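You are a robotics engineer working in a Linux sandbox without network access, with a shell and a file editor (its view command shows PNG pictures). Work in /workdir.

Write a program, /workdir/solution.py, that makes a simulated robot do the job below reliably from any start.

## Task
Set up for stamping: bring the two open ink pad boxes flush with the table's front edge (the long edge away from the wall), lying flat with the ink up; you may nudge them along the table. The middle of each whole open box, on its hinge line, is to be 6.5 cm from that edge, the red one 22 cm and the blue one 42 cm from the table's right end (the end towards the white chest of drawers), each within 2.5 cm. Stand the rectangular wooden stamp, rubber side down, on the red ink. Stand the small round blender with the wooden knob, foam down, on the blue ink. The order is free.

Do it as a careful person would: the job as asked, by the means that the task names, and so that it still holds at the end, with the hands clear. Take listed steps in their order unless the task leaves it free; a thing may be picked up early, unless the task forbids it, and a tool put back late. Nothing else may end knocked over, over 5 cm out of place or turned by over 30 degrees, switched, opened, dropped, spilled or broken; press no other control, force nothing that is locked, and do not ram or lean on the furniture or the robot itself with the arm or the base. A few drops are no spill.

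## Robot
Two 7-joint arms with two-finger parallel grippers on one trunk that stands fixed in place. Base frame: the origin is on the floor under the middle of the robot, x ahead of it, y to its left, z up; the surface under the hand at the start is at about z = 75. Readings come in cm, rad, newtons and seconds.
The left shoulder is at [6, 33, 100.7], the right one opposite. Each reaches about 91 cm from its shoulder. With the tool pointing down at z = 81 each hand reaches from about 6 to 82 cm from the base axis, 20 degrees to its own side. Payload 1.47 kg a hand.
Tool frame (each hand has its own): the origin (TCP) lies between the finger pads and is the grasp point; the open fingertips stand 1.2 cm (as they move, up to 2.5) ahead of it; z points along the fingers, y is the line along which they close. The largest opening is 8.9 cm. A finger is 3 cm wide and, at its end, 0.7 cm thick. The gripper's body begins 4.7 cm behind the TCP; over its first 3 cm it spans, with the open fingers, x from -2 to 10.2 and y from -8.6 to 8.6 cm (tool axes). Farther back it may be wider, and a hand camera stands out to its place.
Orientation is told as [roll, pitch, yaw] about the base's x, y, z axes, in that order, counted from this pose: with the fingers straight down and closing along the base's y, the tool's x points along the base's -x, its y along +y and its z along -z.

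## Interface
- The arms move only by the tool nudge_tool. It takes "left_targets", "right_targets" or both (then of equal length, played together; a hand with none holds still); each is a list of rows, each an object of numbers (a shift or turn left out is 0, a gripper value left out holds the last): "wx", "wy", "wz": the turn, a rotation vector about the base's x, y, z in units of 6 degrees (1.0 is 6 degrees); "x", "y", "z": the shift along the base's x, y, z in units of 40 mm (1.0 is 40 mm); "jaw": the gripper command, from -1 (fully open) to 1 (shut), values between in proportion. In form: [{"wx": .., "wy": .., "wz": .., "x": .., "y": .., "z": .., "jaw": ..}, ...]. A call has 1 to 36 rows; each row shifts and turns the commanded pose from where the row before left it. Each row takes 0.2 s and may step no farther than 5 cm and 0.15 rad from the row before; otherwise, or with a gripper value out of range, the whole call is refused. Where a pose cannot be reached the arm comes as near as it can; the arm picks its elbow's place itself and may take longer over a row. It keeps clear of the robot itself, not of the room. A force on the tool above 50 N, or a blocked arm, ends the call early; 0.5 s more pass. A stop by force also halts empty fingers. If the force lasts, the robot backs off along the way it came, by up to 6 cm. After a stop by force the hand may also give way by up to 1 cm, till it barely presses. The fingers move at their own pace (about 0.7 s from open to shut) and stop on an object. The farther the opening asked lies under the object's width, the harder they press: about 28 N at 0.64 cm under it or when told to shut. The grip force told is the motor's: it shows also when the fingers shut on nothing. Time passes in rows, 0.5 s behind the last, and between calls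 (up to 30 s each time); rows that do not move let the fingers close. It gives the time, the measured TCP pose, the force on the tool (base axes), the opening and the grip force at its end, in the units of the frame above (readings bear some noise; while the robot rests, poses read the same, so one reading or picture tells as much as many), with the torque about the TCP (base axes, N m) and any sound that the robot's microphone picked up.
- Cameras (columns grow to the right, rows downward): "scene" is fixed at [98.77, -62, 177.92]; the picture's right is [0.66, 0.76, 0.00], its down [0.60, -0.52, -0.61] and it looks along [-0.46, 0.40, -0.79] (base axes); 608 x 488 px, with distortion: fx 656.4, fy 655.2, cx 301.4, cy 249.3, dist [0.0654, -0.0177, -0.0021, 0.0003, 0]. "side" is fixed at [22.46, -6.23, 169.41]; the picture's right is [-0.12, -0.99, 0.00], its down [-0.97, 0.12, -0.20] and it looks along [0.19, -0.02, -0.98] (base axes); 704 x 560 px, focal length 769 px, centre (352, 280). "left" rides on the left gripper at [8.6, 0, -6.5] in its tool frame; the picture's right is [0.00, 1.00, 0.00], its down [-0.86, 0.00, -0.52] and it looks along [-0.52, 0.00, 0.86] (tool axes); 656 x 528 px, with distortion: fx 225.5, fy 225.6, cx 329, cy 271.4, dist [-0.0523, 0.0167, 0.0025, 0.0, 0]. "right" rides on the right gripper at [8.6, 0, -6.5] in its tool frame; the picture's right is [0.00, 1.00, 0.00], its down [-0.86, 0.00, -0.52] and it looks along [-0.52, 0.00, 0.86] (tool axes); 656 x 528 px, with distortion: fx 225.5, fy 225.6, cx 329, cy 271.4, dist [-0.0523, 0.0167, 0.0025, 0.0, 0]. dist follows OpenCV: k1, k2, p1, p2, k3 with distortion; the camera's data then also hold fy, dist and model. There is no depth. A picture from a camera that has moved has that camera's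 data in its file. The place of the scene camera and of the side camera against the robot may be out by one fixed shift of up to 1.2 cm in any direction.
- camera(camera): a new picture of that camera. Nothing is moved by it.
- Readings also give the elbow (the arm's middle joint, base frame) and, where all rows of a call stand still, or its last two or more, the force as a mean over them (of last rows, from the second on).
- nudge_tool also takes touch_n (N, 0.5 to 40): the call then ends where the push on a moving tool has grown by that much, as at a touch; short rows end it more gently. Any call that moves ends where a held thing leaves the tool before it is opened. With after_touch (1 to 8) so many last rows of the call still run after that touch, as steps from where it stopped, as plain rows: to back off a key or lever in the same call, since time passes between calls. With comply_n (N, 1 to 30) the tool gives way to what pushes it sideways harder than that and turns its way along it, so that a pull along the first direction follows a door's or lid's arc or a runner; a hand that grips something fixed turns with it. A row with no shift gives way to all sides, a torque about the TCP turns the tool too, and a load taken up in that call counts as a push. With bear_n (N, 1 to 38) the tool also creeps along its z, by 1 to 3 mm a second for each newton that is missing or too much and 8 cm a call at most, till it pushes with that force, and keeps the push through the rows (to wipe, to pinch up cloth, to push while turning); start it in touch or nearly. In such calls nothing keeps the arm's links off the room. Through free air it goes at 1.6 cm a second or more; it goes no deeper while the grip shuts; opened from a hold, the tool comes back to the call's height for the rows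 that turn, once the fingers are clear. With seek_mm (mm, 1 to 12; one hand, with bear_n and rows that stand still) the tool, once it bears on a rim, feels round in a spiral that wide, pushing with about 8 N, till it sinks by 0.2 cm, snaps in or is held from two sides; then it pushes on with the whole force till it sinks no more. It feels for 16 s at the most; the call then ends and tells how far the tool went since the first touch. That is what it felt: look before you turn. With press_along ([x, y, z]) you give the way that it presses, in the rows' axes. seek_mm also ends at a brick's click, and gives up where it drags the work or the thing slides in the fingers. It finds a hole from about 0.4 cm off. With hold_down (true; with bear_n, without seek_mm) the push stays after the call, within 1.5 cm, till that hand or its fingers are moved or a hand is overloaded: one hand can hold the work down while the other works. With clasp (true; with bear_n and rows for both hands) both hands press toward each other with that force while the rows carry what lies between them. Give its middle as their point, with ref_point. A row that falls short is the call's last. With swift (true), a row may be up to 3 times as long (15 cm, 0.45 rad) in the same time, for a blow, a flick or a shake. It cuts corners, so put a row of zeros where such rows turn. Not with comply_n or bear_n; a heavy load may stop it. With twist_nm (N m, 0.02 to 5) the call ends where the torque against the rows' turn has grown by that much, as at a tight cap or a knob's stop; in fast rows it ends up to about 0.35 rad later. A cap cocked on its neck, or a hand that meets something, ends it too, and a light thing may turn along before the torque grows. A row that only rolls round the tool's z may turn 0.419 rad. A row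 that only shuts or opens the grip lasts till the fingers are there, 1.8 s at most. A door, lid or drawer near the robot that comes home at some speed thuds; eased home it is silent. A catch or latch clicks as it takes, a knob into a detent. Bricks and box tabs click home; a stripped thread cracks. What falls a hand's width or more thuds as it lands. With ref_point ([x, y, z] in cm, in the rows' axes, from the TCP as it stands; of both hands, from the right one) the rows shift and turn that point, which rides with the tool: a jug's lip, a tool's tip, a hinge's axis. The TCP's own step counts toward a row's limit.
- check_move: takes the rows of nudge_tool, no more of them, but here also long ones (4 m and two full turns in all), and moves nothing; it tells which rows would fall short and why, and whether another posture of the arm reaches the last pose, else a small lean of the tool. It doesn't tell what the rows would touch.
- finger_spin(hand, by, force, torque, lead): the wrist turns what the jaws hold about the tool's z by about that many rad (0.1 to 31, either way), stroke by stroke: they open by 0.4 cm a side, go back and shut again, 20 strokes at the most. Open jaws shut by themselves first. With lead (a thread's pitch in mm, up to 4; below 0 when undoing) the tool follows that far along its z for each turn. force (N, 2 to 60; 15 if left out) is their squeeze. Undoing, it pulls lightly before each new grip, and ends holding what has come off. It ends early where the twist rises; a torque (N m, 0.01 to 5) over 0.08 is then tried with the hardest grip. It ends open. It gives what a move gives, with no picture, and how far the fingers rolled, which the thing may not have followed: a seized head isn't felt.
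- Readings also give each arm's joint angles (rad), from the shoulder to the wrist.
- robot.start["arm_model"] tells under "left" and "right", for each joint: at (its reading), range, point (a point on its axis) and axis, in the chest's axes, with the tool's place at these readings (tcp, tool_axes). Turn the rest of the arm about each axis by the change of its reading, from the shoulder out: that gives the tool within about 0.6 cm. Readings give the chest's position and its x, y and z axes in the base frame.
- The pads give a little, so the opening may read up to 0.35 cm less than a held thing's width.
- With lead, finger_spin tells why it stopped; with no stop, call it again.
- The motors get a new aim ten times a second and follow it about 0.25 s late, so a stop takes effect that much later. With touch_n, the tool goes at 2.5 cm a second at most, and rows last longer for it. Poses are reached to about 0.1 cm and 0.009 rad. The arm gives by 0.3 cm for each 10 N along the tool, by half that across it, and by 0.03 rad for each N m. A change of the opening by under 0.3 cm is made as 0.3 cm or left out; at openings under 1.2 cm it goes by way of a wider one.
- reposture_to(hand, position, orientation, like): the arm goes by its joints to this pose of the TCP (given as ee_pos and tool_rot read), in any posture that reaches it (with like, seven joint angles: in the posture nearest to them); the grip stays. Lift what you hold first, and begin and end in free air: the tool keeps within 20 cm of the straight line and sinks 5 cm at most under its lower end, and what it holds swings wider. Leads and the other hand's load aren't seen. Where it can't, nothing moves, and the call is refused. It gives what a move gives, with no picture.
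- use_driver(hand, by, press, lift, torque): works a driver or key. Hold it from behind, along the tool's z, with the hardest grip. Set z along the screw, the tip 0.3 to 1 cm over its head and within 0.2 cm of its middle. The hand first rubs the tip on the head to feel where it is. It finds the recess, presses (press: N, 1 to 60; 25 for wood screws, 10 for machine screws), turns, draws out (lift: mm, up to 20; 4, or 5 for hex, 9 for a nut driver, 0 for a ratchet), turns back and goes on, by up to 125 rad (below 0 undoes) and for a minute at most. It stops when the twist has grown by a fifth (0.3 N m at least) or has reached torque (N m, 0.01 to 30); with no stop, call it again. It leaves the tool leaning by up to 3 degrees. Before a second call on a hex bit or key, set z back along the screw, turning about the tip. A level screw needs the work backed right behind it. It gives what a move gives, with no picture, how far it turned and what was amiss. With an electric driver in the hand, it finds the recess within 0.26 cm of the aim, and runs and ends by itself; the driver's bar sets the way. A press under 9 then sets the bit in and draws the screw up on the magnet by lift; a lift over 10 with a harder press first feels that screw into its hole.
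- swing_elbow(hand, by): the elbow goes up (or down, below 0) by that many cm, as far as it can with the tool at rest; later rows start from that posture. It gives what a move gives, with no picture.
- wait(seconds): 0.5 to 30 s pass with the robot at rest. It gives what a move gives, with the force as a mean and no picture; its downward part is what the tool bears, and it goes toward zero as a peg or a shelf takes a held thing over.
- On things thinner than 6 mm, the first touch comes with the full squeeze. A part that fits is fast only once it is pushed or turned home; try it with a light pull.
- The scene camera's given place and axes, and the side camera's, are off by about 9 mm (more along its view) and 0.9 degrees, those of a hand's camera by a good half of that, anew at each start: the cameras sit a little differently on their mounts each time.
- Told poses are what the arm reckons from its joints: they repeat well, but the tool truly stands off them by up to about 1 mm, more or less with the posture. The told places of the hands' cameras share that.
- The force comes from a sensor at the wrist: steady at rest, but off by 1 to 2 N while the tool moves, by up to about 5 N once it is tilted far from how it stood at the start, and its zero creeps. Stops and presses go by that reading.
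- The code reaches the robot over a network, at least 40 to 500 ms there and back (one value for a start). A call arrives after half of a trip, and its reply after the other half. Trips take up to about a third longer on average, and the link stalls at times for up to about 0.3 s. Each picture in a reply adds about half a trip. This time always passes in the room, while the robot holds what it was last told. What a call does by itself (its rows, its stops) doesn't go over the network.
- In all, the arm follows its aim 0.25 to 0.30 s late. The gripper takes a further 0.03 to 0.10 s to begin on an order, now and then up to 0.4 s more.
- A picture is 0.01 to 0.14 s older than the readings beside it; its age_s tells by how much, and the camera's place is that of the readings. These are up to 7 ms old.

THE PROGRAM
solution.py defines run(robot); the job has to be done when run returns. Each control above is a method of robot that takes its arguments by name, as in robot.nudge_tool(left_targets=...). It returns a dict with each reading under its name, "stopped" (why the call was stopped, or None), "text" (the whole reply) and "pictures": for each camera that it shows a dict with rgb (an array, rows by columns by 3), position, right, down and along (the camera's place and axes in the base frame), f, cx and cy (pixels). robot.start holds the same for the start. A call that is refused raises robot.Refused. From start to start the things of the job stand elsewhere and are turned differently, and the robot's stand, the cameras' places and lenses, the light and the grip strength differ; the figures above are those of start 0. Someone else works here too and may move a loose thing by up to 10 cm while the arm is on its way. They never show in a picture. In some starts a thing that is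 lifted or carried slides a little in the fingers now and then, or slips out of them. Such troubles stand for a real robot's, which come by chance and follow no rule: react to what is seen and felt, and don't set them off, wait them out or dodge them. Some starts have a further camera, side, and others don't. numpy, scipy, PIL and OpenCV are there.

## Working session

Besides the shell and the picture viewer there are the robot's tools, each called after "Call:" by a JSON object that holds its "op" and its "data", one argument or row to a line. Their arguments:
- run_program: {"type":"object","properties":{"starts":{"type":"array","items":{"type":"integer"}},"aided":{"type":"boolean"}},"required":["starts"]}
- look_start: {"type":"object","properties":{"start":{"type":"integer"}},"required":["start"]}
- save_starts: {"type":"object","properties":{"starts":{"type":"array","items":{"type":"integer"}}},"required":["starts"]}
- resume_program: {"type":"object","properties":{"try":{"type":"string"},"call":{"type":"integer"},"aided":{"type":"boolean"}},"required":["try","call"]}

Start 0 reads:
time_s: 0.0
left_ee_pos: [45.21, 9.93, 101.58]
left_tool_rot: [0.0, 0.0, 0.001]
left_ft_force: [0.0, 0.0, 0.0]
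left_ft_torque: [0.0, 0.0, 0.0]
left_gripper_width: 8.88
left_gripper_force: 0.0
left_joint angles: [0.478, -0.077, 0.051, 1.984, 0.003, 1.232, -2.613]
left_elbow: [8.5, 31.39, 130.31]
right_ee_pos: [41.21, -33.94, 104.29]
right_tool_rot: [0.0, 0.0, 0.0]
right_ft_force: [0.0, 0.0, 0.0]
right_ft_torque: [0.0, 0.0, 0.0]
right_gripper_width: 8.88
right_gripper_force: 0.0
right_joint angles: [-1.056, -0.665, 0.77, 2.215, 0.447, 1.454, 2.681]
right_elbow: [1.69, -18.02, 126.1]
chest position: [-0.01, 0.01, 100.71]
chest axes: [[1.0, -0.0002, 0.0], [0.0002, 1.0, 0.0], [0.0, 0.0, 1.0]]
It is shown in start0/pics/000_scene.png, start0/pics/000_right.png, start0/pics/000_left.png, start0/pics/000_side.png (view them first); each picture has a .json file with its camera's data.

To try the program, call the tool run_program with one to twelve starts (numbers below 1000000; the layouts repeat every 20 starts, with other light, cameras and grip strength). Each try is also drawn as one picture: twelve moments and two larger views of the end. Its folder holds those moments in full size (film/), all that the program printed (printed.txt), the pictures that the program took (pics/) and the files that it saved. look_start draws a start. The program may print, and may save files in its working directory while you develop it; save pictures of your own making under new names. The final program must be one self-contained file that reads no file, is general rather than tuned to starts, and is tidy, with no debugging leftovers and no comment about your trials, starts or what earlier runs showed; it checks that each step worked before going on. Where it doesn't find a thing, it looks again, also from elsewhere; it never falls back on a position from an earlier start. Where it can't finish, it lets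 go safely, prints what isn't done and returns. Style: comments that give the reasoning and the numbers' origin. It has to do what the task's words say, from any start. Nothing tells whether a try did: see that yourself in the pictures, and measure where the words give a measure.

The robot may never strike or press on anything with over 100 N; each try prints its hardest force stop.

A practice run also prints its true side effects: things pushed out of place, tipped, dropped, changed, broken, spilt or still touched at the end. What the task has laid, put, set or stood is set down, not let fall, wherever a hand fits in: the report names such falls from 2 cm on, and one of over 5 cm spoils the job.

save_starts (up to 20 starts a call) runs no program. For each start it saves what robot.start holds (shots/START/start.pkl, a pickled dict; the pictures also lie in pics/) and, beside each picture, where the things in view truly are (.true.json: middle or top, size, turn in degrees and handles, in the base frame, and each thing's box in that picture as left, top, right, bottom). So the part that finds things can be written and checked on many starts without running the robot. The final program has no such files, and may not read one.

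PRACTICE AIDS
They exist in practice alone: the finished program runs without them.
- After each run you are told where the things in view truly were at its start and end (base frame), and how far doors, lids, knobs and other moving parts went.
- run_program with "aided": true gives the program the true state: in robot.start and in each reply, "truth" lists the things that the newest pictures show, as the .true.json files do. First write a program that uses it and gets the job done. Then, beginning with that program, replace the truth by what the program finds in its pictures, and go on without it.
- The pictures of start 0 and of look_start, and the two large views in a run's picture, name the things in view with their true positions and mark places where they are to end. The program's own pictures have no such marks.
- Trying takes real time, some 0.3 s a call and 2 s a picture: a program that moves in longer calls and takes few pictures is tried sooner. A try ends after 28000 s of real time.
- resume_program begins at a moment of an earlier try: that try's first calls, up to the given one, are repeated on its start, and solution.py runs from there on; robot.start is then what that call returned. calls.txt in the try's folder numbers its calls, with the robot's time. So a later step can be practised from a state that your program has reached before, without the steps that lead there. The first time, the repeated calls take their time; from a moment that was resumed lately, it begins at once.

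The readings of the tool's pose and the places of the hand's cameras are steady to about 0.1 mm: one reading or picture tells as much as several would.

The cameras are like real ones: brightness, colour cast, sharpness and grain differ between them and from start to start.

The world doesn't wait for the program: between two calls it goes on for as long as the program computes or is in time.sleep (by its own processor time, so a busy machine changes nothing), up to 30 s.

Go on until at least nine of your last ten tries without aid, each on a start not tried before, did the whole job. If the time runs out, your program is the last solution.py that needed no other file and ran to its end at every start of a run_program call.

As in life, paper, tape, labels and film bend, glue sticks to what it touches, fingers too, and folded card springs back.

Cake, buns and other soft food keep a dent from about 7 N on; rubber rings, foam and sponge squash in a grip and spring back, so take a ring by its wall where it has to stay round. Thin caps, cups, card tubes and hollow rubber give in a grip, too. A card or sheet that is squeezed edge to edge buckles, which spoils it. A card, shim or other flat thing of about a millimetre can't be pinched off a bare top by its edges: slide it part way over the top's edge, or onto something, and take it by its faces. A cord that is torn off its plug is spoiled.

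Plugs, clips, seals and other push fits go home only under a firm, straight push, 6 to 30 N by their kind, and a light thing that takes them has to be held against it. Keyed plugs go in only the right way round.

```bash
cd /workdir; ls -laR . | head -50; nproc; free -g; python3 -c "import cv2, scipy, numpy; print(cv2.__version__, scipy.__version__, numpy.__version__)"
```

```text
.:
total 16
drwxr-xr-x  4 agent agent 4096 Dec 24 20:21 .
drwxr-xr-x 22 root  root  4096 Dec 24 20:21 ..
drwxr-xr-x  2 agent agent 4096 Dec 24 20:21 pics
drwxr-xr-x  3 agent agent 4096 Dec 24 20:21 start0

./pics:
total 8
drwxr-xr-x 2 agent agent 4096 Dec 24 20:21 .
drwxr-xr-x 4 agent agent 4096 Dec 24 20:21 ..

./start0:
total 12
drwxr-xr-x 3 agent agent 4096 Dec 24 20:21 .
drwxr-xr-x 4 agent agent 4096 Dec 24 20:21 ..
drwxr-xr-x 2 agent agent 4096 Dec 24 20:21 pics

./start0/pics:
total 1840
drwxr-xr-x 2 agent agent   4096 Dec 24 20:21 .
drwxr-xr-x 3 agent agent   4096 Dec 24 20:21 ..
-rw-r--r-- 1 agent agent    263 Jan  1  1970 000_left.json
-rw-r--r-- 1 agent agent 452367 Jan  1  1970 000_left.png
-rw-r--r-- 1 agent agent    264 Jan  1  1970 000_right.json
-rw-r--r-- 1 agent agent 446533 Jan  1  1970 000_right.png
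-rw-r--r-- 1 agent agent    274 Jan  1  1970 000_scene.json
-rw-r--r-- 1 agent agent 483951 Jan  1  1970 000_scene.png
-rw-r--r-- 1 agent agent    196 Jan  1  1970 000_side.json
-rw-r--r-- 1 agent agent 465522 Jan  1  1970 000_side.png
2
               total        used        free      shared  buff/cache   available
Mem:               3           0           3           0           0           3
Swap:              0           0           0
4.12.0 1.16.1 2.3.5
```

View /workdir/start0/pics/000_scene.png

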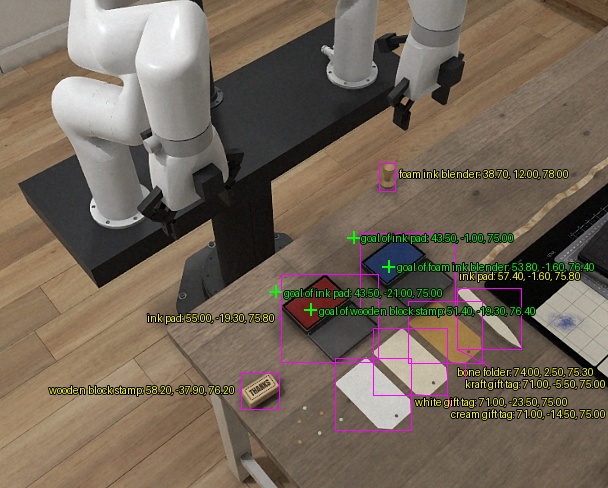

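View /workdir/start0/pics/000_right.png

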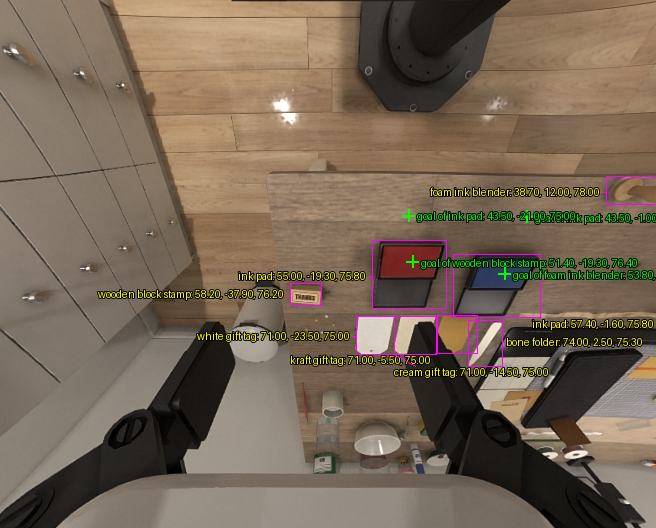

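View /workdir/start0/pics/000_left.png

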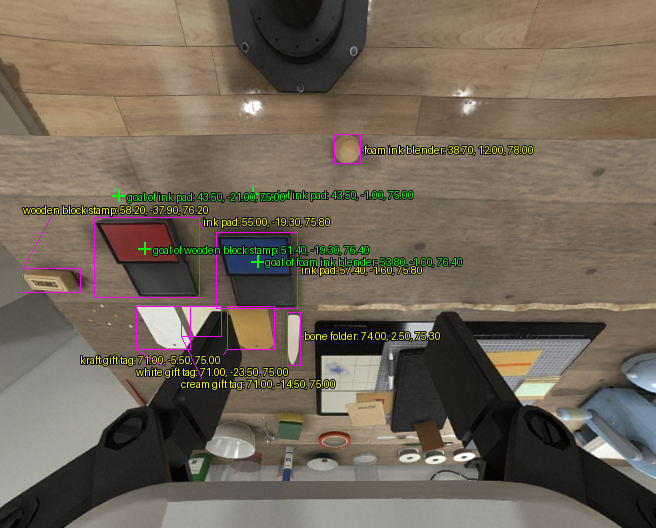

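View /workdir/start0/pics/000_side.png

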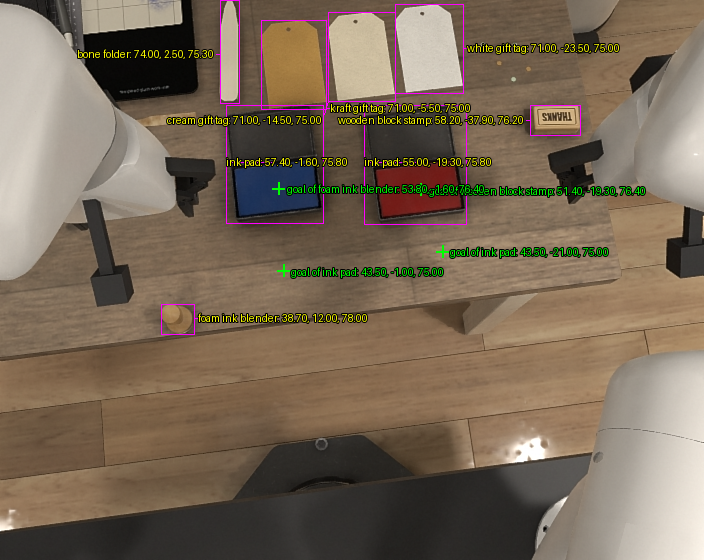

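Call:
{"op": "save_starts", "data": {
  "starts": [0,1,2,3,4,5,6,7,8,9,10,11,12,13,14,15,16,17,18,19]
}}

```text
shots/0: start.pkl, pics/000_scene.true.json, pics/000_right.true.json, pics/000_left.true.json, pics/000_side.true.json
shots/1: start.pkl, pics/000_scene.true.json, pics/000_right.true.json, pics/000_left.true.json, pics/000_side.true.json
shots/2: start.pkl, pics/000_scene.true.json, pics/000_right.true.json, pics/000_left.true.json, pics/000_side.true.json
shots/3: start.pkl, pics/000_scene.true.json, pics/000_right.true.json, pics/000_left.true.json, pics/000_side.true.json
shots/4: start.pkl, pics/000_scene.true.json, pics/000_right.true.json, pics/000_left.true.json, pics/000_side.true.json
shots/5: start.pkl, pics/000_scene.true.json, pics/000_right.true.json, pics/000_left.true.json, pics/000_side.true.json
shots/6: start.pkl, pics/000_scene.true.json, pics/000_right.true.json, pics/000_left.true.json, pics/000_side.true.json
shots/7: start.pkl, pics/000_scene.true.json, pics/000_right.true.json, pics/000_left.true.json, pics/000_side.true.json
shots/8: start.pkl, pics/000_scene.true.json, pics/000_right.true.json, pics/000_left.true.json, pics/000_side.true.json
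shots/9: start.pkl, pics/000_scene.true.json, pics/000_right.true.json, pics/000_left.true.json, pics/000_side.true.json
shots/10: start.pkl, pics/000_scene.true.json, pics/000_right.true.json, pics/000_left.true.json, pics/000_side.true.json
shots/11: start.pkl, pics/000_scene.true.json, pics/000_right.true.json, pics/000_left.true.json, pics/000_side.true.json
shots/12: start.pkl, pics/000_scene.true.json, pics/000_right.true.json, pics/000_left.true.json, pics/000_side.true.json
shots/13: start.pkl, pics/000_scene.true.json, pics/000_right.true.json, pics/000_left.true.json, pics/000_side.true.json
shots/14: start.pkl, pics/000_scene.true.json, pics/000_right.true.json, pics/000_left.true.json, pics/000_side.true.json
shots/15: start.pkl, pics/000_scene.true.json, pics/000_right.true.json, pics/000_left.true.json, pics/000_side.true.json
shots/16: start.pkl, pics/000_scene.true.json, pics/000_right.true.json, pics/000_left.true.json, pics/000_side.true.json
shots/17: start.pkl, pics/000_scene.true.json, pics/000_right.true.json, pics/000_left.true.json, pics/000_side.true.json
shots/18: start.pkl, pics/000_scene.true.json, pics/000_right.true.json, pics/000_left.true.json, pics/000_side.true.json
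shots/19: start.pkl, pics/000_scene.true.json, pics/000_right.true.json, pics/000_left.true.json, pics/000_side.true.json
```

```bash
cd /workdir; cat start0/pics/*.json; ls -R shots | head -40
```

```text
{"position": [36.59, 9.9, 108.03], "right": [-0.001, 1.0, 0.0007], "down": [0.856, 0.0005, 0.5171], "along": [0.5171, 0.0011, -0.856], "f": 225.5, "cx": 329.0, "cy": 271.4, "fy": 225.6, "dist": [-0.0523, 0.0167, 0.0025, 0.0, 0], "model": "radial", "age_s": 0.021}{"position": [32.55, -34.03, 110.75], "right": [-0.0002, 1.0, 0.001], "down": [0.856, -0.0004, 0.517], "along": [0.517, 0.001, -0.856], "f": 225.5, "cx": 329.0, "cy": 271.4, "fy": 225.6, "dist": [-0.0523, 0.0167, 0.0025, 0.0, 0], "model": "radial", "age_s": 0.041}{"position": [98.77, -62.0, 177.92], "right": [0.6553, 0.7554, 0.0], "down": [0.5969, -0.5178, -0.6128], "along": [-0.4629, 0.4016, -0.7902], "f": 656.4, "cx": 301.4, "cy": 249.3, "fy": 655.2, "dist": [0.0654, -0.0177, -0.0021, 0.0003, 0], "model": "radial", "age_s": 0.045}{"position": [22.46, -6.23, 169.41], "right": [-0.1238, -0.9923, 0.0], "down": [-0.9731, 0.1214, -0.196], "along": [0.1945, -0.0243, -0.9806], "f": 769.3, "cx": 352.0, "cy": 280.0, "age_s": 0.038}shots:
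0
1
10
11
12
13
14
15
16
17
18
19
2
3
4
5
6
7
8
9

shots/0:
pics
start.pkl

shots/0/pics:
000_left.json
000_left.png
000_left.true.json
000_right.json
000_right.png
000_right.true.json
000_scene.json
000_scene.png
000_scene.true.json
000_side.json
000_side.png
000_side.true.json
```

```bash
cd /workdir; cat shots/0/pics/000_scene.true.json; echo; python3 -c "
import pickle
s=pickle.load(open('shots/0/start.pkl','rb'))
for k,v in s.items():
    if k=='pictures':
        for c,p in v.items(): print(c,{a:(b if a!='rgb' else b.shape) for a,b in p.items()})
    else: print(k,repr(v))
"
```

```text
{"time_s": 0.0, "things": [{"name": "ink pad", "centre": [57.4, -1.6, 75.8], "size": [11.0, 14.4, 1.6], "yaw": -90.0, "tilt": 0, "foot_top_z": [75.0, 76.6], "box": [360, 233, 455, 314]}, {"name": "right end of the table", "top": [50.0, -10.0, 75.0], "size": [60.0, 23.0], "yaw": -90.0}, {"name": "ink pad", "centre": [55.0, -19.3, 75.8], "size": [11.0, 14.4, 1.6], "yaw": -90.0, "tilt": 0, "foot_top_z": [75.0, 76.6], "box": [281, 274, 378, 362]}, {"name": "wooden block stamp", "centre": [58.2, -37.9, 76.2], "size": [5.8, 3.2, 2.4], "yaw": 84.0, "tilt": 0, "foot_top_z": [75.0, 77.4], "box": [241, 373, 279, 409]}, {"name": "ink red", "top": [51.4, -19.3, 76.4], "size": [9.6, 5.8], "yaw": -90.0}, {"name": "foam ink blender", "centre": [38.7, 12.0, 78.0], "size": [3.3, 3.3, 6.1], "yaw": 127.0, "tilt": 0, "foot_top_z": [75.0, 81.1], "box": [379, 163, 395, 191]}, {"name": "ink blue", "top": [53.8, -1.6, 76.4], "size": [9.6, 5.8], "yaw": -90.0}, {"name": "bone folder", "centre": [74.0, 2.5, 75.3], "size": [15.0, 2.4, 0.6], "yaw": -6.0, "tilt": 0, "foot_top_z": [75.0, 75.6], "box": [457, 288, 521, 349]}, {"name": "kraft gift tag", "centre": [71.0, -5.5, 75.0], "size": [7.5, 12.0, 0.1], "yaw":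 -90.0, "tilt": 0, "foot_top_z": [75.0, 75.1], "box": [408, 301, 482, 363]}, {"name": "white gift tag", "centre": [71.0, -23.5, 75.0], "size": [7.5, 12.0, 0.1], "yaw": -90.0, "tilt": 0, "foot_top_z": [75.0, 75.1], "box": [335, 358, 411, 430]}, {"name": "cream gift tag", "centre": [71.0, -14.5, 75.0], "size": [7.5, 12.0, 0.1], "yaw": -90.0, "tilt": 0, "foot_top_z": [75.0, 75.1], "box": [373, 328, 447, 395]}]}
stopped None
text 'time_s: 0.0\nleft_ee_pos: [45.21, 9.93, 101.58]\nleft_tool_rot: [0.0, 0.0, 0.001]\nleft_ft_force: [0.0, 0.0, 0.0]\nleft_ft_torque: [0.0, 0.0, 0.0]\nleft_gripper_width: 8.88\nleft_gripper_force: 0.0\nleft_joint angles: [0.478, -0.077, 0.051, 1.984, 0.003, 1.232, -2.613]\nleft_elbow: [8.5, 31.39, 130.31]\nright_ee_pos: [41.21, -33.94, 104.29]\nright_tool_rot: [0.0, 0.0, 0.0]\nright_ft_force: [0.0, 0.0, 0.0]\nright_ft_torque: [0.0, 0.0, 0.0]\nright_gripper_width: 8.88\nright_gripper_force: 0.0\nright_joint angles: [-1.056, -0.665, 0.77, 2.215, 0.447, 1.454, 2.681]\nright_elbow: [1.69, -18.02, 126.1]\nchest position: [-0.01, 0.01, 100.71]\nchest axes: [[1.0, -0.0002, 0.0], [0.0002, 1.0, 0.0], [0.0, 0.0, 1.0]]'
time_s 0.0
left_ee_pos [45.21, 9.93, 101.58]
left_tool_rot [0.0, 0.0, 0.001]
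left_ft_force [0.0, 0.0, 0.0]
left_ft_torque [0.0, 0.0, 0.0]
left_gripper_width 8.88
left_gripper_force 0.0
left_joint angles [0.478, -0.077, 0.051, 1.984, 0.003, 1.232, -2.613]
left_elbow [8.5, 31.39, 130.31]
right_ee_pos [41.21, -33.94, 104.29]
right_tool_rot [0.0, 0.0, 0.0]
right_ft_force [0.0, 0.0, 0.0]
right_ft_torque [0.0, 0.0, 0.0]
right_gripper_width 8.88
right_gripper_force 0.0
right_joint angles [-1.056, -0.665, 0.77, 2.215, 0.447, 1.454, 2.681]
right_elbow [1.69, -18.02, 126.1]
chest position [-0.01, 0.01, 100.71]
chest axes [[1.0, -0.0002, 0.0], [0.0002, 1.0, 0.0], [0.0, 0.0, 1.0]]
scene {'position': array([ 98.77, -62.  , 177.92]), 'right': array([0.6553, 0.7554, 0.    ]), 'down': array([ 0.5969, -0.5178, -0.6128]), 'along': array([-0.4629,  0.4016, -0.7902]), 'f': 656.4, 'cx': 301.4, 'cy': 249.3, 'fy': 655.2, 'dist': array([ 0.0654, -0.0177, -0.0021,  0.0003,  0.    ]), 'model': 'radial', 'age_s': 0.045, 'rgb': (488, 608, 3)}
right {'position': array([ 32.55, -34.03, 110.75]), 'right': array([-2.e-04,  1.e+00,  1.e-03]), 'down': array([ 8.56e-01, -4.00e-04,  5.17e-01]), 'along': array([ 0.517,  0.001, -0.856]), 'f': 225.5, 'cx': 329.0, 'cy': 271.4, 'fy': 225.6, 'dist': array([-0.0523,  0.0167,  0.0025,  0.    ,  0.    ]), 'model': 'radial', 'age_s': 0.041, 'rgb': (528, 656, 3)}
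left {'position': array([ 36.59,   9.9 , 108.03]), 'right': array([-1.e-03,  1.e+00,  7.e-04]), 'down': array([8.560e-01, 5.000e-04, 5.171e-01]), 'along': array([ 0.5171,  0.0011, -0.856 ]), 'f': 225.5, 'cx': 329.0, 'cy': 271.4, 'fy': 225.6, 'dist': array([-0.0523,  0.0167,  0.0025,  0.    ,  0.    ]), 'model': 'radial', 'age_s': 0.021, 'rgb': (528, 656, 3)}
side {'position': array([ 22.46,  -6.23, 169.41]), 'right': array([-0.1238, -0.9923,  0.    ]), 'down': array([-0.9731,  0.1214, -0.196 ]), 'along': array([ 0.1945, -0.0243, -0.9806]), 'f': 769.3, 'cx': 352.0, 'cy': 280.0, 'age_s': 0.038, 'rgb': (560, 704, 3)}
arm_model {'left': {'at': [0.47909, -0.0761, 0.05096, 1.98514, 0.00419, 1.2322, -2.61293], 'range': [[-3.05433, 3.05433], [-2.02458, 2.05949], [-3.05433, 3.05433], [-0.05236, 3.15905], [-3.05433, 3.05433], [-1.65806, 3.10669], [-3.05433, 3.05433]], 'point': [[6.0, 33.0, 0.0], [6.0, 33.0, 0.0], [4.02, 34.03, 29.22], [8.54, 31.38, 29.61], [38.65, 13.76, 25.55], [38.65, 13.76, 25.55], [45.21, 9.93, 15.86]], 'axis': [[0.0, 0.0, -1.0], [0.461, 0.8874, 0.0], [0.0674, -0.035, -0.9971], [0.5054, 0.8629, 0.0039], [-0.8146, 0.4757, 0.332], [0.5042, 0.8636, -0.0001], [-0.0001, 0.0001, 1.0]], 'slides': [False, False, False, False, False, False, False], 'tcp': [45.21, 9.93, 0.88], 'tool_axes': [[-1.0, -0.0002, -0.0001], [-0.0002, 1.0, -0.0001], [0.0001, -0.0001, -1.0]]}, 'right': {'at': [-1.05645, -0.66584, 0.76952, 2.215, 0.44768, 1.45316, 2.68013], 'range': [[-3.05433, 3.05433], [-2.02458, 2.05949], [-3.05433, 3.05433], [-0.05236, 3.15905], [-3.05433, 3.05433], [-1.65806, 3.10669], [-3.05433, 3.05433]], 'point': [[6.0, -33.0, 0.0], [6.0, -33.0, 0.0], [-2.9, -17.24, 23.04], [1.74, -18.03, 25.37], [34.41, -30.55, 28.28], [34.41, -30.55, 28.28], [41.22, -33.94, 18.58]], 'axis':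 [[0.0, 0.0, 1.0], [0.8706, 0.4919, 0.0], [-0.3039, 0.5378, 0.7864], [0.3562, 0.8297, -0.4297], [0.889, -0.4426, -0.1175], [0.4457, 0.8952, 0.0001], [-0.0001, 0.0002, -1.0]], 'slides': [False, False, False, False, False, False, False], 'tcp': [41.22, -33.93, 3.6], 'tool_axes': [[-1.0, 0.0005, 0.0001], [0.0005, 1.0, 0.0002], [-0.0001, 0.0002, -1.0]]}}
```

```bash
cd /workdir; cat > summ.py <<'E'
import json,pickle,glob,sys
for s in range(20):
    st=pickle.load(open(f'shots/{s}/start.pkl','rb'))
    T={}
    for f in glob.glob(f'shots/{s}/pics/*.true.json'):
        for t in json.load(open(f))['things']:
            T[(t['name'],tuple(t.get('centre',t.get('top'))))]=t
    print('==',s,st['left_ee_pos'],st['left_tool_rot'],st['right_ee_pos'],st['right_tool_rot'],list(st['pictures']), st['chest position'])
    for k in sorted(T):
        t=T[k]
        if 'tag' in k[0] and 'white' not in k[0]: continue
        print('   ',k[0],k[1],t['size'],t['yaw'],t.get('tilt',''))
E
python3 summ.py
```

```text
== 0 [45.21, 9.93, 101.58] [0.0, 0.0, 0.001] [41.21, -33.94, 104.29] [0.0, 0.0, 0.0] ['scene', 'right', 'left', 'side'] [-0.01, 0.01, 100.71]
    bone folder (74.0, 2.5, 75.3) [15.0, 2.4, 0.6] -6.0 0
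    foam ink blender (38.7, 12.0, 78.0) [3.3, 3.3, 6.1] 127.0 0
    ink blue (53.8, -1.6, 76.4) [9.6, 5.8] -90.0 
    ink pad (55.0, -19.3, 75.8) [11.0, 14.4, 1.6] -90.0 0
    ink pad (57.4, -1.6, 75.8) [11.0, 14.4, 1.6] -90.0 0
    ink red (51.4, -19.3, 76.4) [9.6, 5.8] -90.0 
    right end of the table (50.0, -10.0, 75.0) [60.0, 23.0] -90.0 
    white gift tag (71.0, -23.5, 75.0) [7.5, 12.0, 0.1] -90.0 0
    wooden block stamp (58.2, -37.9, 76.2) [5.8, 3.2, 2.4] 84.0 0
== 1 [38.11, 8.76, 105.79] [0.0, 0.002, -0.002] [43.44, -31.03, 101.4] [0.0, 0.0, 0.0] ['scene', 'right', 'left', 'side'] [-0.01, -0.0, 100.69]
    foam ink blender (45.6, 16.0, 78.0) [3.3, 3.3, 6.1] 66.0 0
    ink blue (53.5, -1.2, 76.4) [9.6, 5.8] -90.0 
    ink pad (55.0, -16.8, 75.8) [11.0, 14.4, 1.6] -90.0 0
    ink pad (57.1, -1.2, 75.8) [11.0, 14.4, 1.6] -90.0 0
    ink red (51.4, -16.8, 76.4) [9.6, 5.8] -90.0 
    right end of the table (50.0, -10.0, 75.0) [60.0, 23.0] -90.0 
    white gift tag (71.0, -23.5, 75.0) [7.5, 12.0, 0.1] -90.0 0
    wooden block stamp (52.3, -36.5, 76.2) [5.8, 3.2, 2.4] 34.0 0
== 2 [44.96, 10.94, 101.19] [0.0, 0.0, 0.0] [41.78, -19.86, 105.6] [0.002, -0.001, 0.0] ['scene', 'right', 'left', 'side'] [-0.02, -0.01, 100.71]
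    bone folder (79.0, 2.5, 75.3) [15.0, 2.4, 0.6] -6.0 0
    foam ink blender (45.4, 20.1, 78.0) [3.3, 3.3, 6.1] -43.0 0
    ink blue (55.7, 0.0, 76.4) [9.6, 5.8] -90.0 
    ink pad (59.3, 0.0, 75.8) [11.0, 14.4, 1.6] -90.0 0
    ink pad (60.0, -15.0, 75.8) [11.0, 14.4, 1.6] -90.0 0
    ink red (56.4, -15.0, 76.4) [9.6, 5.8] -90.0 
    right end of the table (55.0, -10.0, 75.0) [60.0, 23.0] -90.0 
    wooden block stamp (63.1, -25.1, 76.2) [5.8, 3.2, 2.4] 80.0 0
== 3 [45.26, 9.69, 105.01] [0.0, -0.002, 0.0] [49.69, -26.01, 101.57] [0.002, -0.002, -0.002] ['scene', 'right', 'left', 'side'] [-0.0, -0.01, 100.7]
    bone folder (79.0, 7.5, 75.3) [15.0, 2.4, 0.6] -6.0 0
    foam ink blender (53.5, 18.4, 78.0) [3.3, 3.3, 6.1] 4.0 0
    ink blue (55.1, 5.8, 76.4) [9.6, 5.8] -90.0 
    ink pad (58.7, 5.8, 75.8) [11.0, 14.4, 1.6] -90.0 0
    ink pad (60.8, -13.3, 75.8) [11.0, 14.4, 1.6] -90.0 0
    ink red (57.2, -13.3, 76.4) [9.6, 5.8] -90.0 
    punched card dot (70.0, -29.0, 75.0) [0.6, 0.6, 0.1] 110.0 0
    punched card dot (71.2, -31.2, 75.0) [0.6, 0.6, 0.1] -10.0 0
    punched card dot (74.8, -30.0, 75.0) [0.6, 0.6, 0.1] -50.0 0
    punched card dot (75.4, -25.8, 75.0) [0.6, 0.6, 0.1] 30.0 0
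    right end of the table (55.0, -5.0, 75.0) [60.0, 23.0] -90.0 
    white gift tag (76.0, -18.5, 75.0) [7.5, 12.0, 0.1] -90.0 0
    wooden block stamp (55.5, -35.6, 76.2) [5.8, 3.2, 2.4] -106.0 0
== 4 [38.4, 7.65, 105.5] [0.002, 0.002, 0.0] [45.8, -32.12, 105.92] [0.0, 0.0, 0.002] ['scene', 'right', 'left', 'side'] [0.01, 0.01, 100.71]
    foam ink blender (55.3, 13.8, 78.0) [3.3, 3.3, 6.1] 177.0 0
    ink blue (64.2, -0.9, 76.4) [9.6, 5.8] -90.0 
    ink pad (65.4, -19.9, 75.8) [11.0, 14.4, 1.6] -90.0 0
    ink pad (67.8, -0.9, 75.8) [11.0, 14.4, 1.6] -90.0 0
    ink red (61.8, -19.9, 76.4) [9.6, 5.8] -90.0 
    right end of the table (60.0, -10.0, 75.0) [60.0, 23.0] -90.0 
    wooden block stamp (60.7, -31.9, 76.2) [5.8, 3.2, 2.4] 17.0 0
== 5 [44.02, 14.29, 103.13] [0.0, 0.0, 0.0] [40.44, -22.64, 109.72] [-0.002, -0.002, -0.005] ['scene', 'right', 'left', 'side'] [0.01, -0.01, 100.72]
    bone folder (79.0, 7.5, 75.3) [15.0, 2.4, 0.6] -6.0 0
    foam ink blender (54.5, 17.3, 78.0) [3.3, 3.3, 6.1] -159.0 0
    ink blue (56.1, 7.9, 76.4) [9.6, 5.8] -90.0 
    ink pad (59.7, 7.9, 75.8) [11.0, 14.4, 1.6] -90.0 0
    ink pad (60.2, -12.5, 75.8) [11.0, 14.4, 1.6] -90.0 0
    ink red (56.6, -12.5, 76.4) [9.6, 5.8] -90.0 
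    right end of the table (55.0, -5.0, 75.0) [60.0, 23.0] -90.0 
    wooden block stamp (55.0, -27.3, 76.2) [5.8, 3.2, 2.4] 89.0 0
== 6 [45.02, 10.72, 104.33] [-0.002, -0.002, 0.0] [37.8, -26.62, 108.51] [0.0, 0.0, 0.0] ['scene', 'right', 'left', 'side'] [0.0, -0.02, 100.7]
    bone folder (79.0, 2.5, 75.3) [15.0, 2.4, 0.6] -6.0 0
    foam ink blender (56.3, 13.5, 78.0) [3.3, 3.3, 6.1] 13.0 0
    ink blue (57.5, -2.3, 76.4) [9.6, 5.8] -90.0 
    ink pad (60.6, -20.2, 75.8) [11.0, 14.4, 1.6] -90.0 0
    ink pad (61.1, -2.3, 75.8) [11.0, 14.4, 1.6] -90.0 0
    ink red (57.0, -20.2, 76.4) [9.6, 5.8] -90.0 
    right end of the table (55.0, -10.0, 75.0) [60.0, 23.0] -90.0 
    wooden block stamp (60.9, -33.6, 76.2) [5.8, 3.2, 2.4] -16.0 0
== 7 [44.04, 14.22, 105.58] [0.0, 0.0, 0.0] [44.22, -29.34, 101.77] [0.0, 0.0, 0.0] ['scene', 'right', 'left', 'side'] [0.01, 0.01, 100.7]
    bone folder (74.0, 7.5, 75.3) [15.0, 2.4, 0.6] -6.0 0
    foam ink blender (61.5, 19.0, 78.0) [3.3, 3.3, 6.1] -2.0 0
    ink blue (49.7, 2.5, 76.4) [9.6, 5.8] -90.0 
    ink pad (53.3, 2.5, 75.8) [11.0, 14.4, 1.6] -90.0 0
    ink pad (53.4, -13.3, 75.8) [11.0, 14.4, 1.6] -90.0 0
    ink red (49.8, -13.3, 76.4) [9.6, 5.8] -90.0 
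    right end of the table (50.0, -5.0, 75.0) [60.0, 23.0] -90.0 
    white gift tag (71.0, -18.5, 75.0) [7.5, 12.0, 0.1] -90.0 0
    wooden block stamp (55.1, -25.2, 76.2) [5.8, 3.2, 2.4] 24.0 0
== 8 [45.26, 9.66, 102.85] [0.0, 0.0, 0.0] [49.55, -35.78, 100.08] [0.0, 0.0, 0.0] ['scene', 'right', 'left', 'side'] [0.02, -0.02, 100.7]
    bone folder (79.0, 2.5, 75.3) [15.0, 2.4, 0.6] -6.0 0
    foam ink blender (47.2, 13.5, 78.0) [3.3, 3.3, 6.1] -41.0 0
    ink blue (56.1, -0.5, 76.4) [9.6, 5.8] -90.0 
    ink pad (59.7, -0.5, 75.8) [11.0, 14.4, 1.6] -90.0 0
    ink pad (62.3, -18.9, 75.8) [11.0, 14.4, 1.6] -90.0 0
    ink red (58.7, -18.9, 76.4) [9.6, 5.8] -90.0 
    punched card dot (70.0, -34.0, 75.0) [0.6, 0.6, 0.1] 110.0 0
    punched card dot (71.2, -36.2, 75.0) [0.6, 0.6, 0.1] -10.0 0
    punched card dot (72.5, -32.5, 75.0) [0.6, 0.6, 0.1] -90.0 0
    right end of the table (55.0, -10.0, 75.0) [60.0, 23.0] -90.0 
    white gift tag (76.0, -23.5, 75.0) [7.5, 12.0, 0.1] -90.0 0
    wooden block stamp (63.1, -32.3, 76.2) [5.8, 3.2, 2.4] -157.0 0
== 9 [37.22, 12.23, 109.28] [0.0, -0.002, 0.0] [53.65, -25.22, 99.43] [0.0, 0.0, -0.002] ['scene', 'right', 'left', 'side'] [0.0, -0.0, 100.71]
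    foam ink blender (46.6, 21.2, 78.0) [3.3, 3.3, 6.1] 167.0 0
    ink blue (56.6, 12.2, 76.4) [9.6, 5.8] -90.0 
    ink pad (56.5, -14.2, 75.8) [11.0, 14.4, 1.6] -90.0 0
    ink pad (60.2, 12.2, 75.8) [11.0, 14.4, 1.6] -90.0 0
    ink red (52.9, -14.2, 76.4) [9.6, 5.8] -90.0 
    punched card dot (71.2, -31.2, 75.0) [0.6, 0.6, 0.1] -10.0 0
    punched card dot (72.5, -27.5, 75.0) [0.6, 0.6, 0.1] -90.0 0
    punched card dot (73.8, -33.4, 75.0) [0.6, 0.6, 0.1] 70.0 0
    punched card dot (74.8, -30.0, 75.0) [0.6, 0.6, 0.1] -50.0 0
    punched card dot (75.4, -25.8, 75.0) [0.6, 0.6, 0.1] 30.0 0
    right end of the table (55.0, -5.0, 75.0) [60.0, 23.0] -90.0 
    white gift tag (76.0, -18.5, 75.0) [7.5, 12.0, 0.1] -90.0 0
    wooden block stamp (60.3, -26.1, 76.2) [5.8, 3.2, 2.4] -46.0 0
== 10 [43.22, 16.61, 105.33] [0.0, 0.0, 0.004] [42.84, -17.59, 104.52] [0.0, -0.002, -0.002] ['scene', 'right', 'left', 'side'] [-0.01, 0.0, 100.71]
    foam ink blender (49.3, 24.8, 78.0) [3.3, 3.3, 6.1] -32.0 0
    ink blue (59.8, 14.6, 76.4) [9.6, 5.8] -90.0 
    ink pad (63.4, 14.6, 75.8) [11.0, 14.4, 1.6] -90.0 0
    ink pad (64.7, -14.0, 75.8) [11.0, 14.4, 1.6] -90.0 0
    ink red (61.1, -14.0, 76.4) [9.6, 5.8] -90.0 
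    right end of the table (60.0, -5.0, 75.0) [60.0, 23.0] -90.0 
    wooden block stamp (66.8, -29.3, 76.2) [5.8, 3.2, 2.4] -166.0 0
== 11 [38.44, 7.27, 109.53] [0.002, 0.002, 0.0] [44.35, -31.32, 99.99] [0.0, 0.0, 0.0] ['scene', 'right', 'left', 'side'] [0.02, -0.01, 100.7]
    foam ink blender (46.0, 14.5, 78.0) [3.3, 3.3, 6.1] 56.0 0
    ink blue (50.5, -2.0, 76.4) [9.6, 5.8] -90.0 
    ink pad (54.1, -2.0, 75.8) [11.0, 14.4, 1.6] -90.0 0
    ink pad (54.4, -24.5, 75.8) [11.0, 14.4, 1.6] -90.0 0
    ink red (50.8, -24.5, 76.4) [9.6, 5.8] -90.0 
    punched card dot (68.8, -38.4, 75.0) [0.6, 0.6, 0.1] 70.0 0
    punched card dot (69.8, -35.0, 75.0) [0.6, 0.6, 0.1] -50.0 0
    punched card dot (70.4, -30.8, 75.0) [0.6, 0.6, 0.1] 30.0 0
    right end of the table (50.0, -10.0, 75.0) [60.0, 23.0] -90.0 
    white gift tag (71.0, -23.5, 75.0) [7.5, 12.0, 0.1] -90.0 0
    wooden block stamp (49.2, -39.7, 76.2) [5.8, 3.2, 2.4] 93.0 0
== 12 [44.69, 11.96, 104.06] [0.0, 0.0, 0.0] [49.35, -34.74, 98.73] [0.0, 0.0, 0.0] ['scene', 'right', 'left', 'side'] [-0.0, 0.0, 100.7]
    bone folder (79.0, 7.5, 75.3) [15.0, 2.4, 0.6] -6.0 0
    foam ink blender (54.5, 20.6, 78.0) [3.3, 3.3, 6.1] 118.0 0
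    ink blue (59.0, -1.0, 76.4) [9.6, 5.8] -90.0 
    ink pad (57.6, -19.2, 75.8) [11.0, 14.4, 1.6] -90.0 0
    ink pad (62.6, -1.0, 75.8) [11.0, 14.4, 1.6] -90.0 0
    ink red (54.0, -19.2, 76.4) [9.6, 5.8] -90.0 
    right end of the table (55.0, -5.0, 75.0) [60.0, 23.0] -90.0 
    white gift tag (76.0, -18.5, 75.0) [7.5, 12.0, 0.1] -90.0 0
    wooden block stamp (61.4, -33.2, 76.2) [5.8, 3.2, 2.4] 108.0 0
== 13 [37.41, 11.5, 109.03] [0.002, -0.005, -0.007] [59.68, -24.67, 99.83] [0.0, 0.0, 0.0] ['scene', 'right', 'left', 'side'] [0.01, -0.0, 100.71]
    foam ink blender (51.7, 23.0, 78.0) [3.3, 3.3, 6.1] -9.0 0
    ink blue (56.2, 10.3, 76.4) [9.6, 5.8] -90.0 
    ink pad (59.8, 10.3, 75.8) [11.0, 14.4, 1.6] -90.0 0
    ink pad (62.2, -11.0, 75.8) [11.0, 14.4, 1.6] -90.0 0
    ink red (58.6, -11.0, 76.4) [9.6, 5.8] -90.0 
    punched card dot (71.2, -26.2, 75.0) [0.6, 0.6, 0.1] -10.0 0
    punched card dot (72.5, -22.5, 75.0) [0.6, 0.6, 0.1] -90.0 0
    punched card dot (73.8, -28.4, 75.0) [0.6, 0.6, 0.1] 70.0 0
    punched card dot (74.8, -25.0, 75.0) [0.6, 0.6, 0.1] -50.0 0
    punched card dot (75.4, -20.8, 75.0) [0.6, 0.6, 0.1] 30.0 0
    right end of the table (55.0, 0.0, 75.0) [60.0, 23.0] -90.0 
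    white gift tag (76.0, -13.5, 75.0) [7.5, 12.0, 0.1] -90.0 0
    wooden block stamp (55.2, -22.7, 76.2) [5.8, 3.2, 2.4] -126.0 0
== 14 [44.61, 12.16, 103.65] [0.0, 0.0, 0.0] [44.49, -26.37, 102.68] [0.0, -0.002, -0.002] ['scene', 'right', 'left', 'side'] [-0.01, -0.0, 100.71]
    bone folder (79.0, 7.5, 75.3) [15.0, 2.4, 0.6] -6.0 0
    foam ink blender (54.5, 24.3, 78.0) [3.3, 3.3, 6.1] -61.0 0
    ink blue (57.1, 2.4, 76.4) [9.6, 5.8] -90.0 
    ink pad (60.7, 2.4, 75.8) [11.0, 14.4, 1.6] -90.0 0
    ink pad (61.4, -10.6, 75.8) [11.0, 14.4, 1.6] -90.0 0
    ink red (57.8, -10.6, 76.4) [9.6, 5.8] -90.0 
    punched card dot (70.0, -29.0, 75.0) [0.6, 0.6, 0.1] 110.0 0
    punched card dot (71.2, -31.2, 75.0) [0.6, 0.6, 0.1] -10.0 0
    right end of the table (55.0, -5.0, 75.0) [60.0, 23.0] -90.0 
    white gift tag (76.0, -18.5, 75.0) [7.5, 12.0, 0.1] -90.0 0
    wooden block stamp (61.0, -20.6, 76.2) [5.8, 3.2, 2.4] -24.0 0
== 15 [45.09, 10.2, 100.01] [0.0, 0.0, -0.003] [47.86, -29.45, 99.24] [0.002, 0.0, -0.004] ['scene', 'right', 'left', 'side'] [-0.01, -0.0, 100.71]
    bone folder (74.0, 7.5, 75.3) [15.0, 2.4, 0.6] -6.0 0
    foam ink blender (42.6, 17.6, 78.0) [3.3, 3.3, 6.1] -105.0 0
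    ink blue (52.0, 4.3, 76.4) [9.6, 5.8] -90.0 
    ink pad (53.4, -10.3, 75.8) [11.0, 14.4, 1.6] -90.0 0
    ink pad (55.6, 4.3, 75.8) [11.0, 14.4, 1.6] -90.0 0
    ink red (49.8, -10.3, 76.4) [9.6, 5.8] -90.0 
    right end of the table (50.0, -5.0, 75.0) [60.0, 23.0] -90.0 
    white gift tag (71.0, -18.5, 75.0) [7.5, 12.0, 0.1] -90.0 0
    wooden block stamp (50.2, -28.9, 76.2) [5.8, 3.2, 2.4] 147.0 0
== 16 [45.58, 7.99, 101.35] [0.0, 0.0, 0.0] [50.38, -31.58, 99.02] [0.0, 0.0, 0.0] ['scene', 'right', 'left', 'side'] [-0.0, 0.0, 100.7]
    bone folder (74.0, 2.5, 75.3) [15.0, 2.4, 0.6] -6.0 0
    foam ink blender (42.2, 19.2, 78.0) [3.3, 3.3, 6.1] 38.0 0
    ink blue (49.9, -0.1, 76.4) [9.6, 5.8] -90.0 
    ink pad (53.5, -0.1, 75.8) [11.0, 14.4, 1.6] -90.0 0
    ink pad (54.0, -16.3, 75.8) [11.0, 14.4, 1.6] -90.0 0
    ink red (50.4, -16.3, 76.4) [9.6, 5.8] -90.0 
    right end of the table (50.0, -10.0, 75.0) [60.0, 23.0] -90.0 
    white gift tag (71.0, -23.5, 75.0) [7.5, 12.0, 0.1] -90.0 0
    wooden block stamp (49.0, -35.0, 76.2) [5.8, 3.2, 2.4] -37.0 0
== 17 [37.35, 11.82, 106.7] [0.0, 0.0, 0.0] [41.06, -21.41, 109.72] [0.0, 0.0, -0.003] ['scene', 'right', 'left', 'side'] [-0.0, 0.01, 100.69]
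    foam ink blender (61.3, 23.8, 78.0) [3.3, 3.3, 6.1] -91.0 0
    ink blue (52.0, 4.6, 76.4) [9.6, 5.8] -90.0 
    ink pad (52.5, -14.2, 75.8) [11.0, 14.4, 1.6] -90.0 0
    ink pad (55.6, 4.6, 75.8) [11.0, 14.4, 1.6] -90.0 0
    ink red (48.9, -14.2, 76.4) [9.6, 5.8] -90.0 
    right end of the table (50.0, -5.0, 75.0) [60.0, 23.0] -90.0 
    wooden block stamp (52.9, -31.3, 76.2) [5.8, 3.2, 2.4] 140.0 0
== 18 [45.04, 10.6, 99.77] [0.0, 0.0, 0.0] [41.28, -20.91, 106.9] [0.0, 0.0, -0.002] ['scene', 'right', 'left', 'side'] [0.01, 0.0, 100.7]
    bone folder (79.0, 7.5, 75.3) [15.0, 2.4, 0.6] -6.0 0
    foam ink blender (64.4, 22.9, 78.0) [3.3, 3.3, 6.1] -157.0 0
    ink blue (57.3, 2.6, 76.4) [9.6, 5.8] -90.0 
    ink pad (59.0, -12.3, 75.8) [11.0, 14.4, 1.6] -90.0 0
    ink pad (60.9, 2.6, 75.8) [11.0, 14.4, 1.6] -90.0 0
    ink red (55.4, -12.3, 76.4) [9.6, 5.8] -90.0 
    punched card dot (70.0, -29.0, 75.0) [0.6, 0.6, 0.1] 110.0 0
    punched card dot (71.2, -31.2, 75.0) [0.6, 0.6, 0.1] -10.0 0
    right end of the table (55.0, -5.0, 75.0) [60.0, 23.0] -90.0 
    wooden block stamp (58.1, -29.9, 76.2) [5.8, 3.2, 2.4] -125.0 0
== 19 [40.88, 21.74, 105.37] [0.0, 0.0, 0.0] [43.11, -16.86, 104.16] [0.0, -0.002, -0.002] ['scene', 'right', 'left', 'side'] [0.0, -0.01, 100.73]
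    foam ink blender (58.1, 23.5, 78.0) [3.3, 3.3, 6.1] -158.0 0
    ink blue (55.7, 11.9, 76.4) [9.6, 5.8] -90.0 
    ink pad (59.3, 11.9, 75.8) [11.0, 14.4, 1.6] -90.0 0
    ink pad (60.7, -9.6, 75.8) [11.0, 14.4, 1.6] -90.0 0
    ink red (57.1, -9.6, 76.4) [9.6, 5.8] -90.0 
    punched card dot (71.2, -26.2, 75.0) [0.6, 0.6, 0.1] -10.0 0
    punched card dot (72.5, -22.5, 75.0) [0.6, 0.6, 0.1] -90.0 0
    punched card dot (73.8, -28.4, 75.0) [0.6, 0.6, 0.1] 70.0 0
    punched card dot (74.8, -25.0, 75.0) [0.6, 0.6, 0.1] -50.0 0
    punched card dot (75.4, -20.8, 75.0) [0.6, 0.6, 0.1] 30.0 0
    right end of the table (55.0, 0.0, 75.0) [60.0, 23.0] -90.0 
    white gift tag (76.0, -13.5, 75.0) [7.5, 12.0, 0.1] -90.0 0
    wooden block stamp (61.8, -28.2, 76.2) [5.8, 3.2, 2.4] -126.0 0
```

```bash
cd /workdir; mkdir -p v; python3 -c "
import cv2,numpy as np
for cam in ['scene','side','left','right']:
  for h in range(2):
    ims=[cv2.resize(cv2.imread(f'shots/{s}/pics/000_{cam}.png'),(480,385),interpolation=cv2.INTER_AREA) for s in range(h*10,h*10+10)]
    for i,im in enumerate(ims): cv2.putText(im,str(h*10+i),(5,25),0,0.9,(0,255,255),2)
    ims+= [ims[0]*0]*2
    cv2.imwrite(f'v/{cam}{h}.jpg',np.vstack([np.hstack(ims[r*4:r*4+4]) for r in range(3)]))
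"
```

```text
(no output)
```

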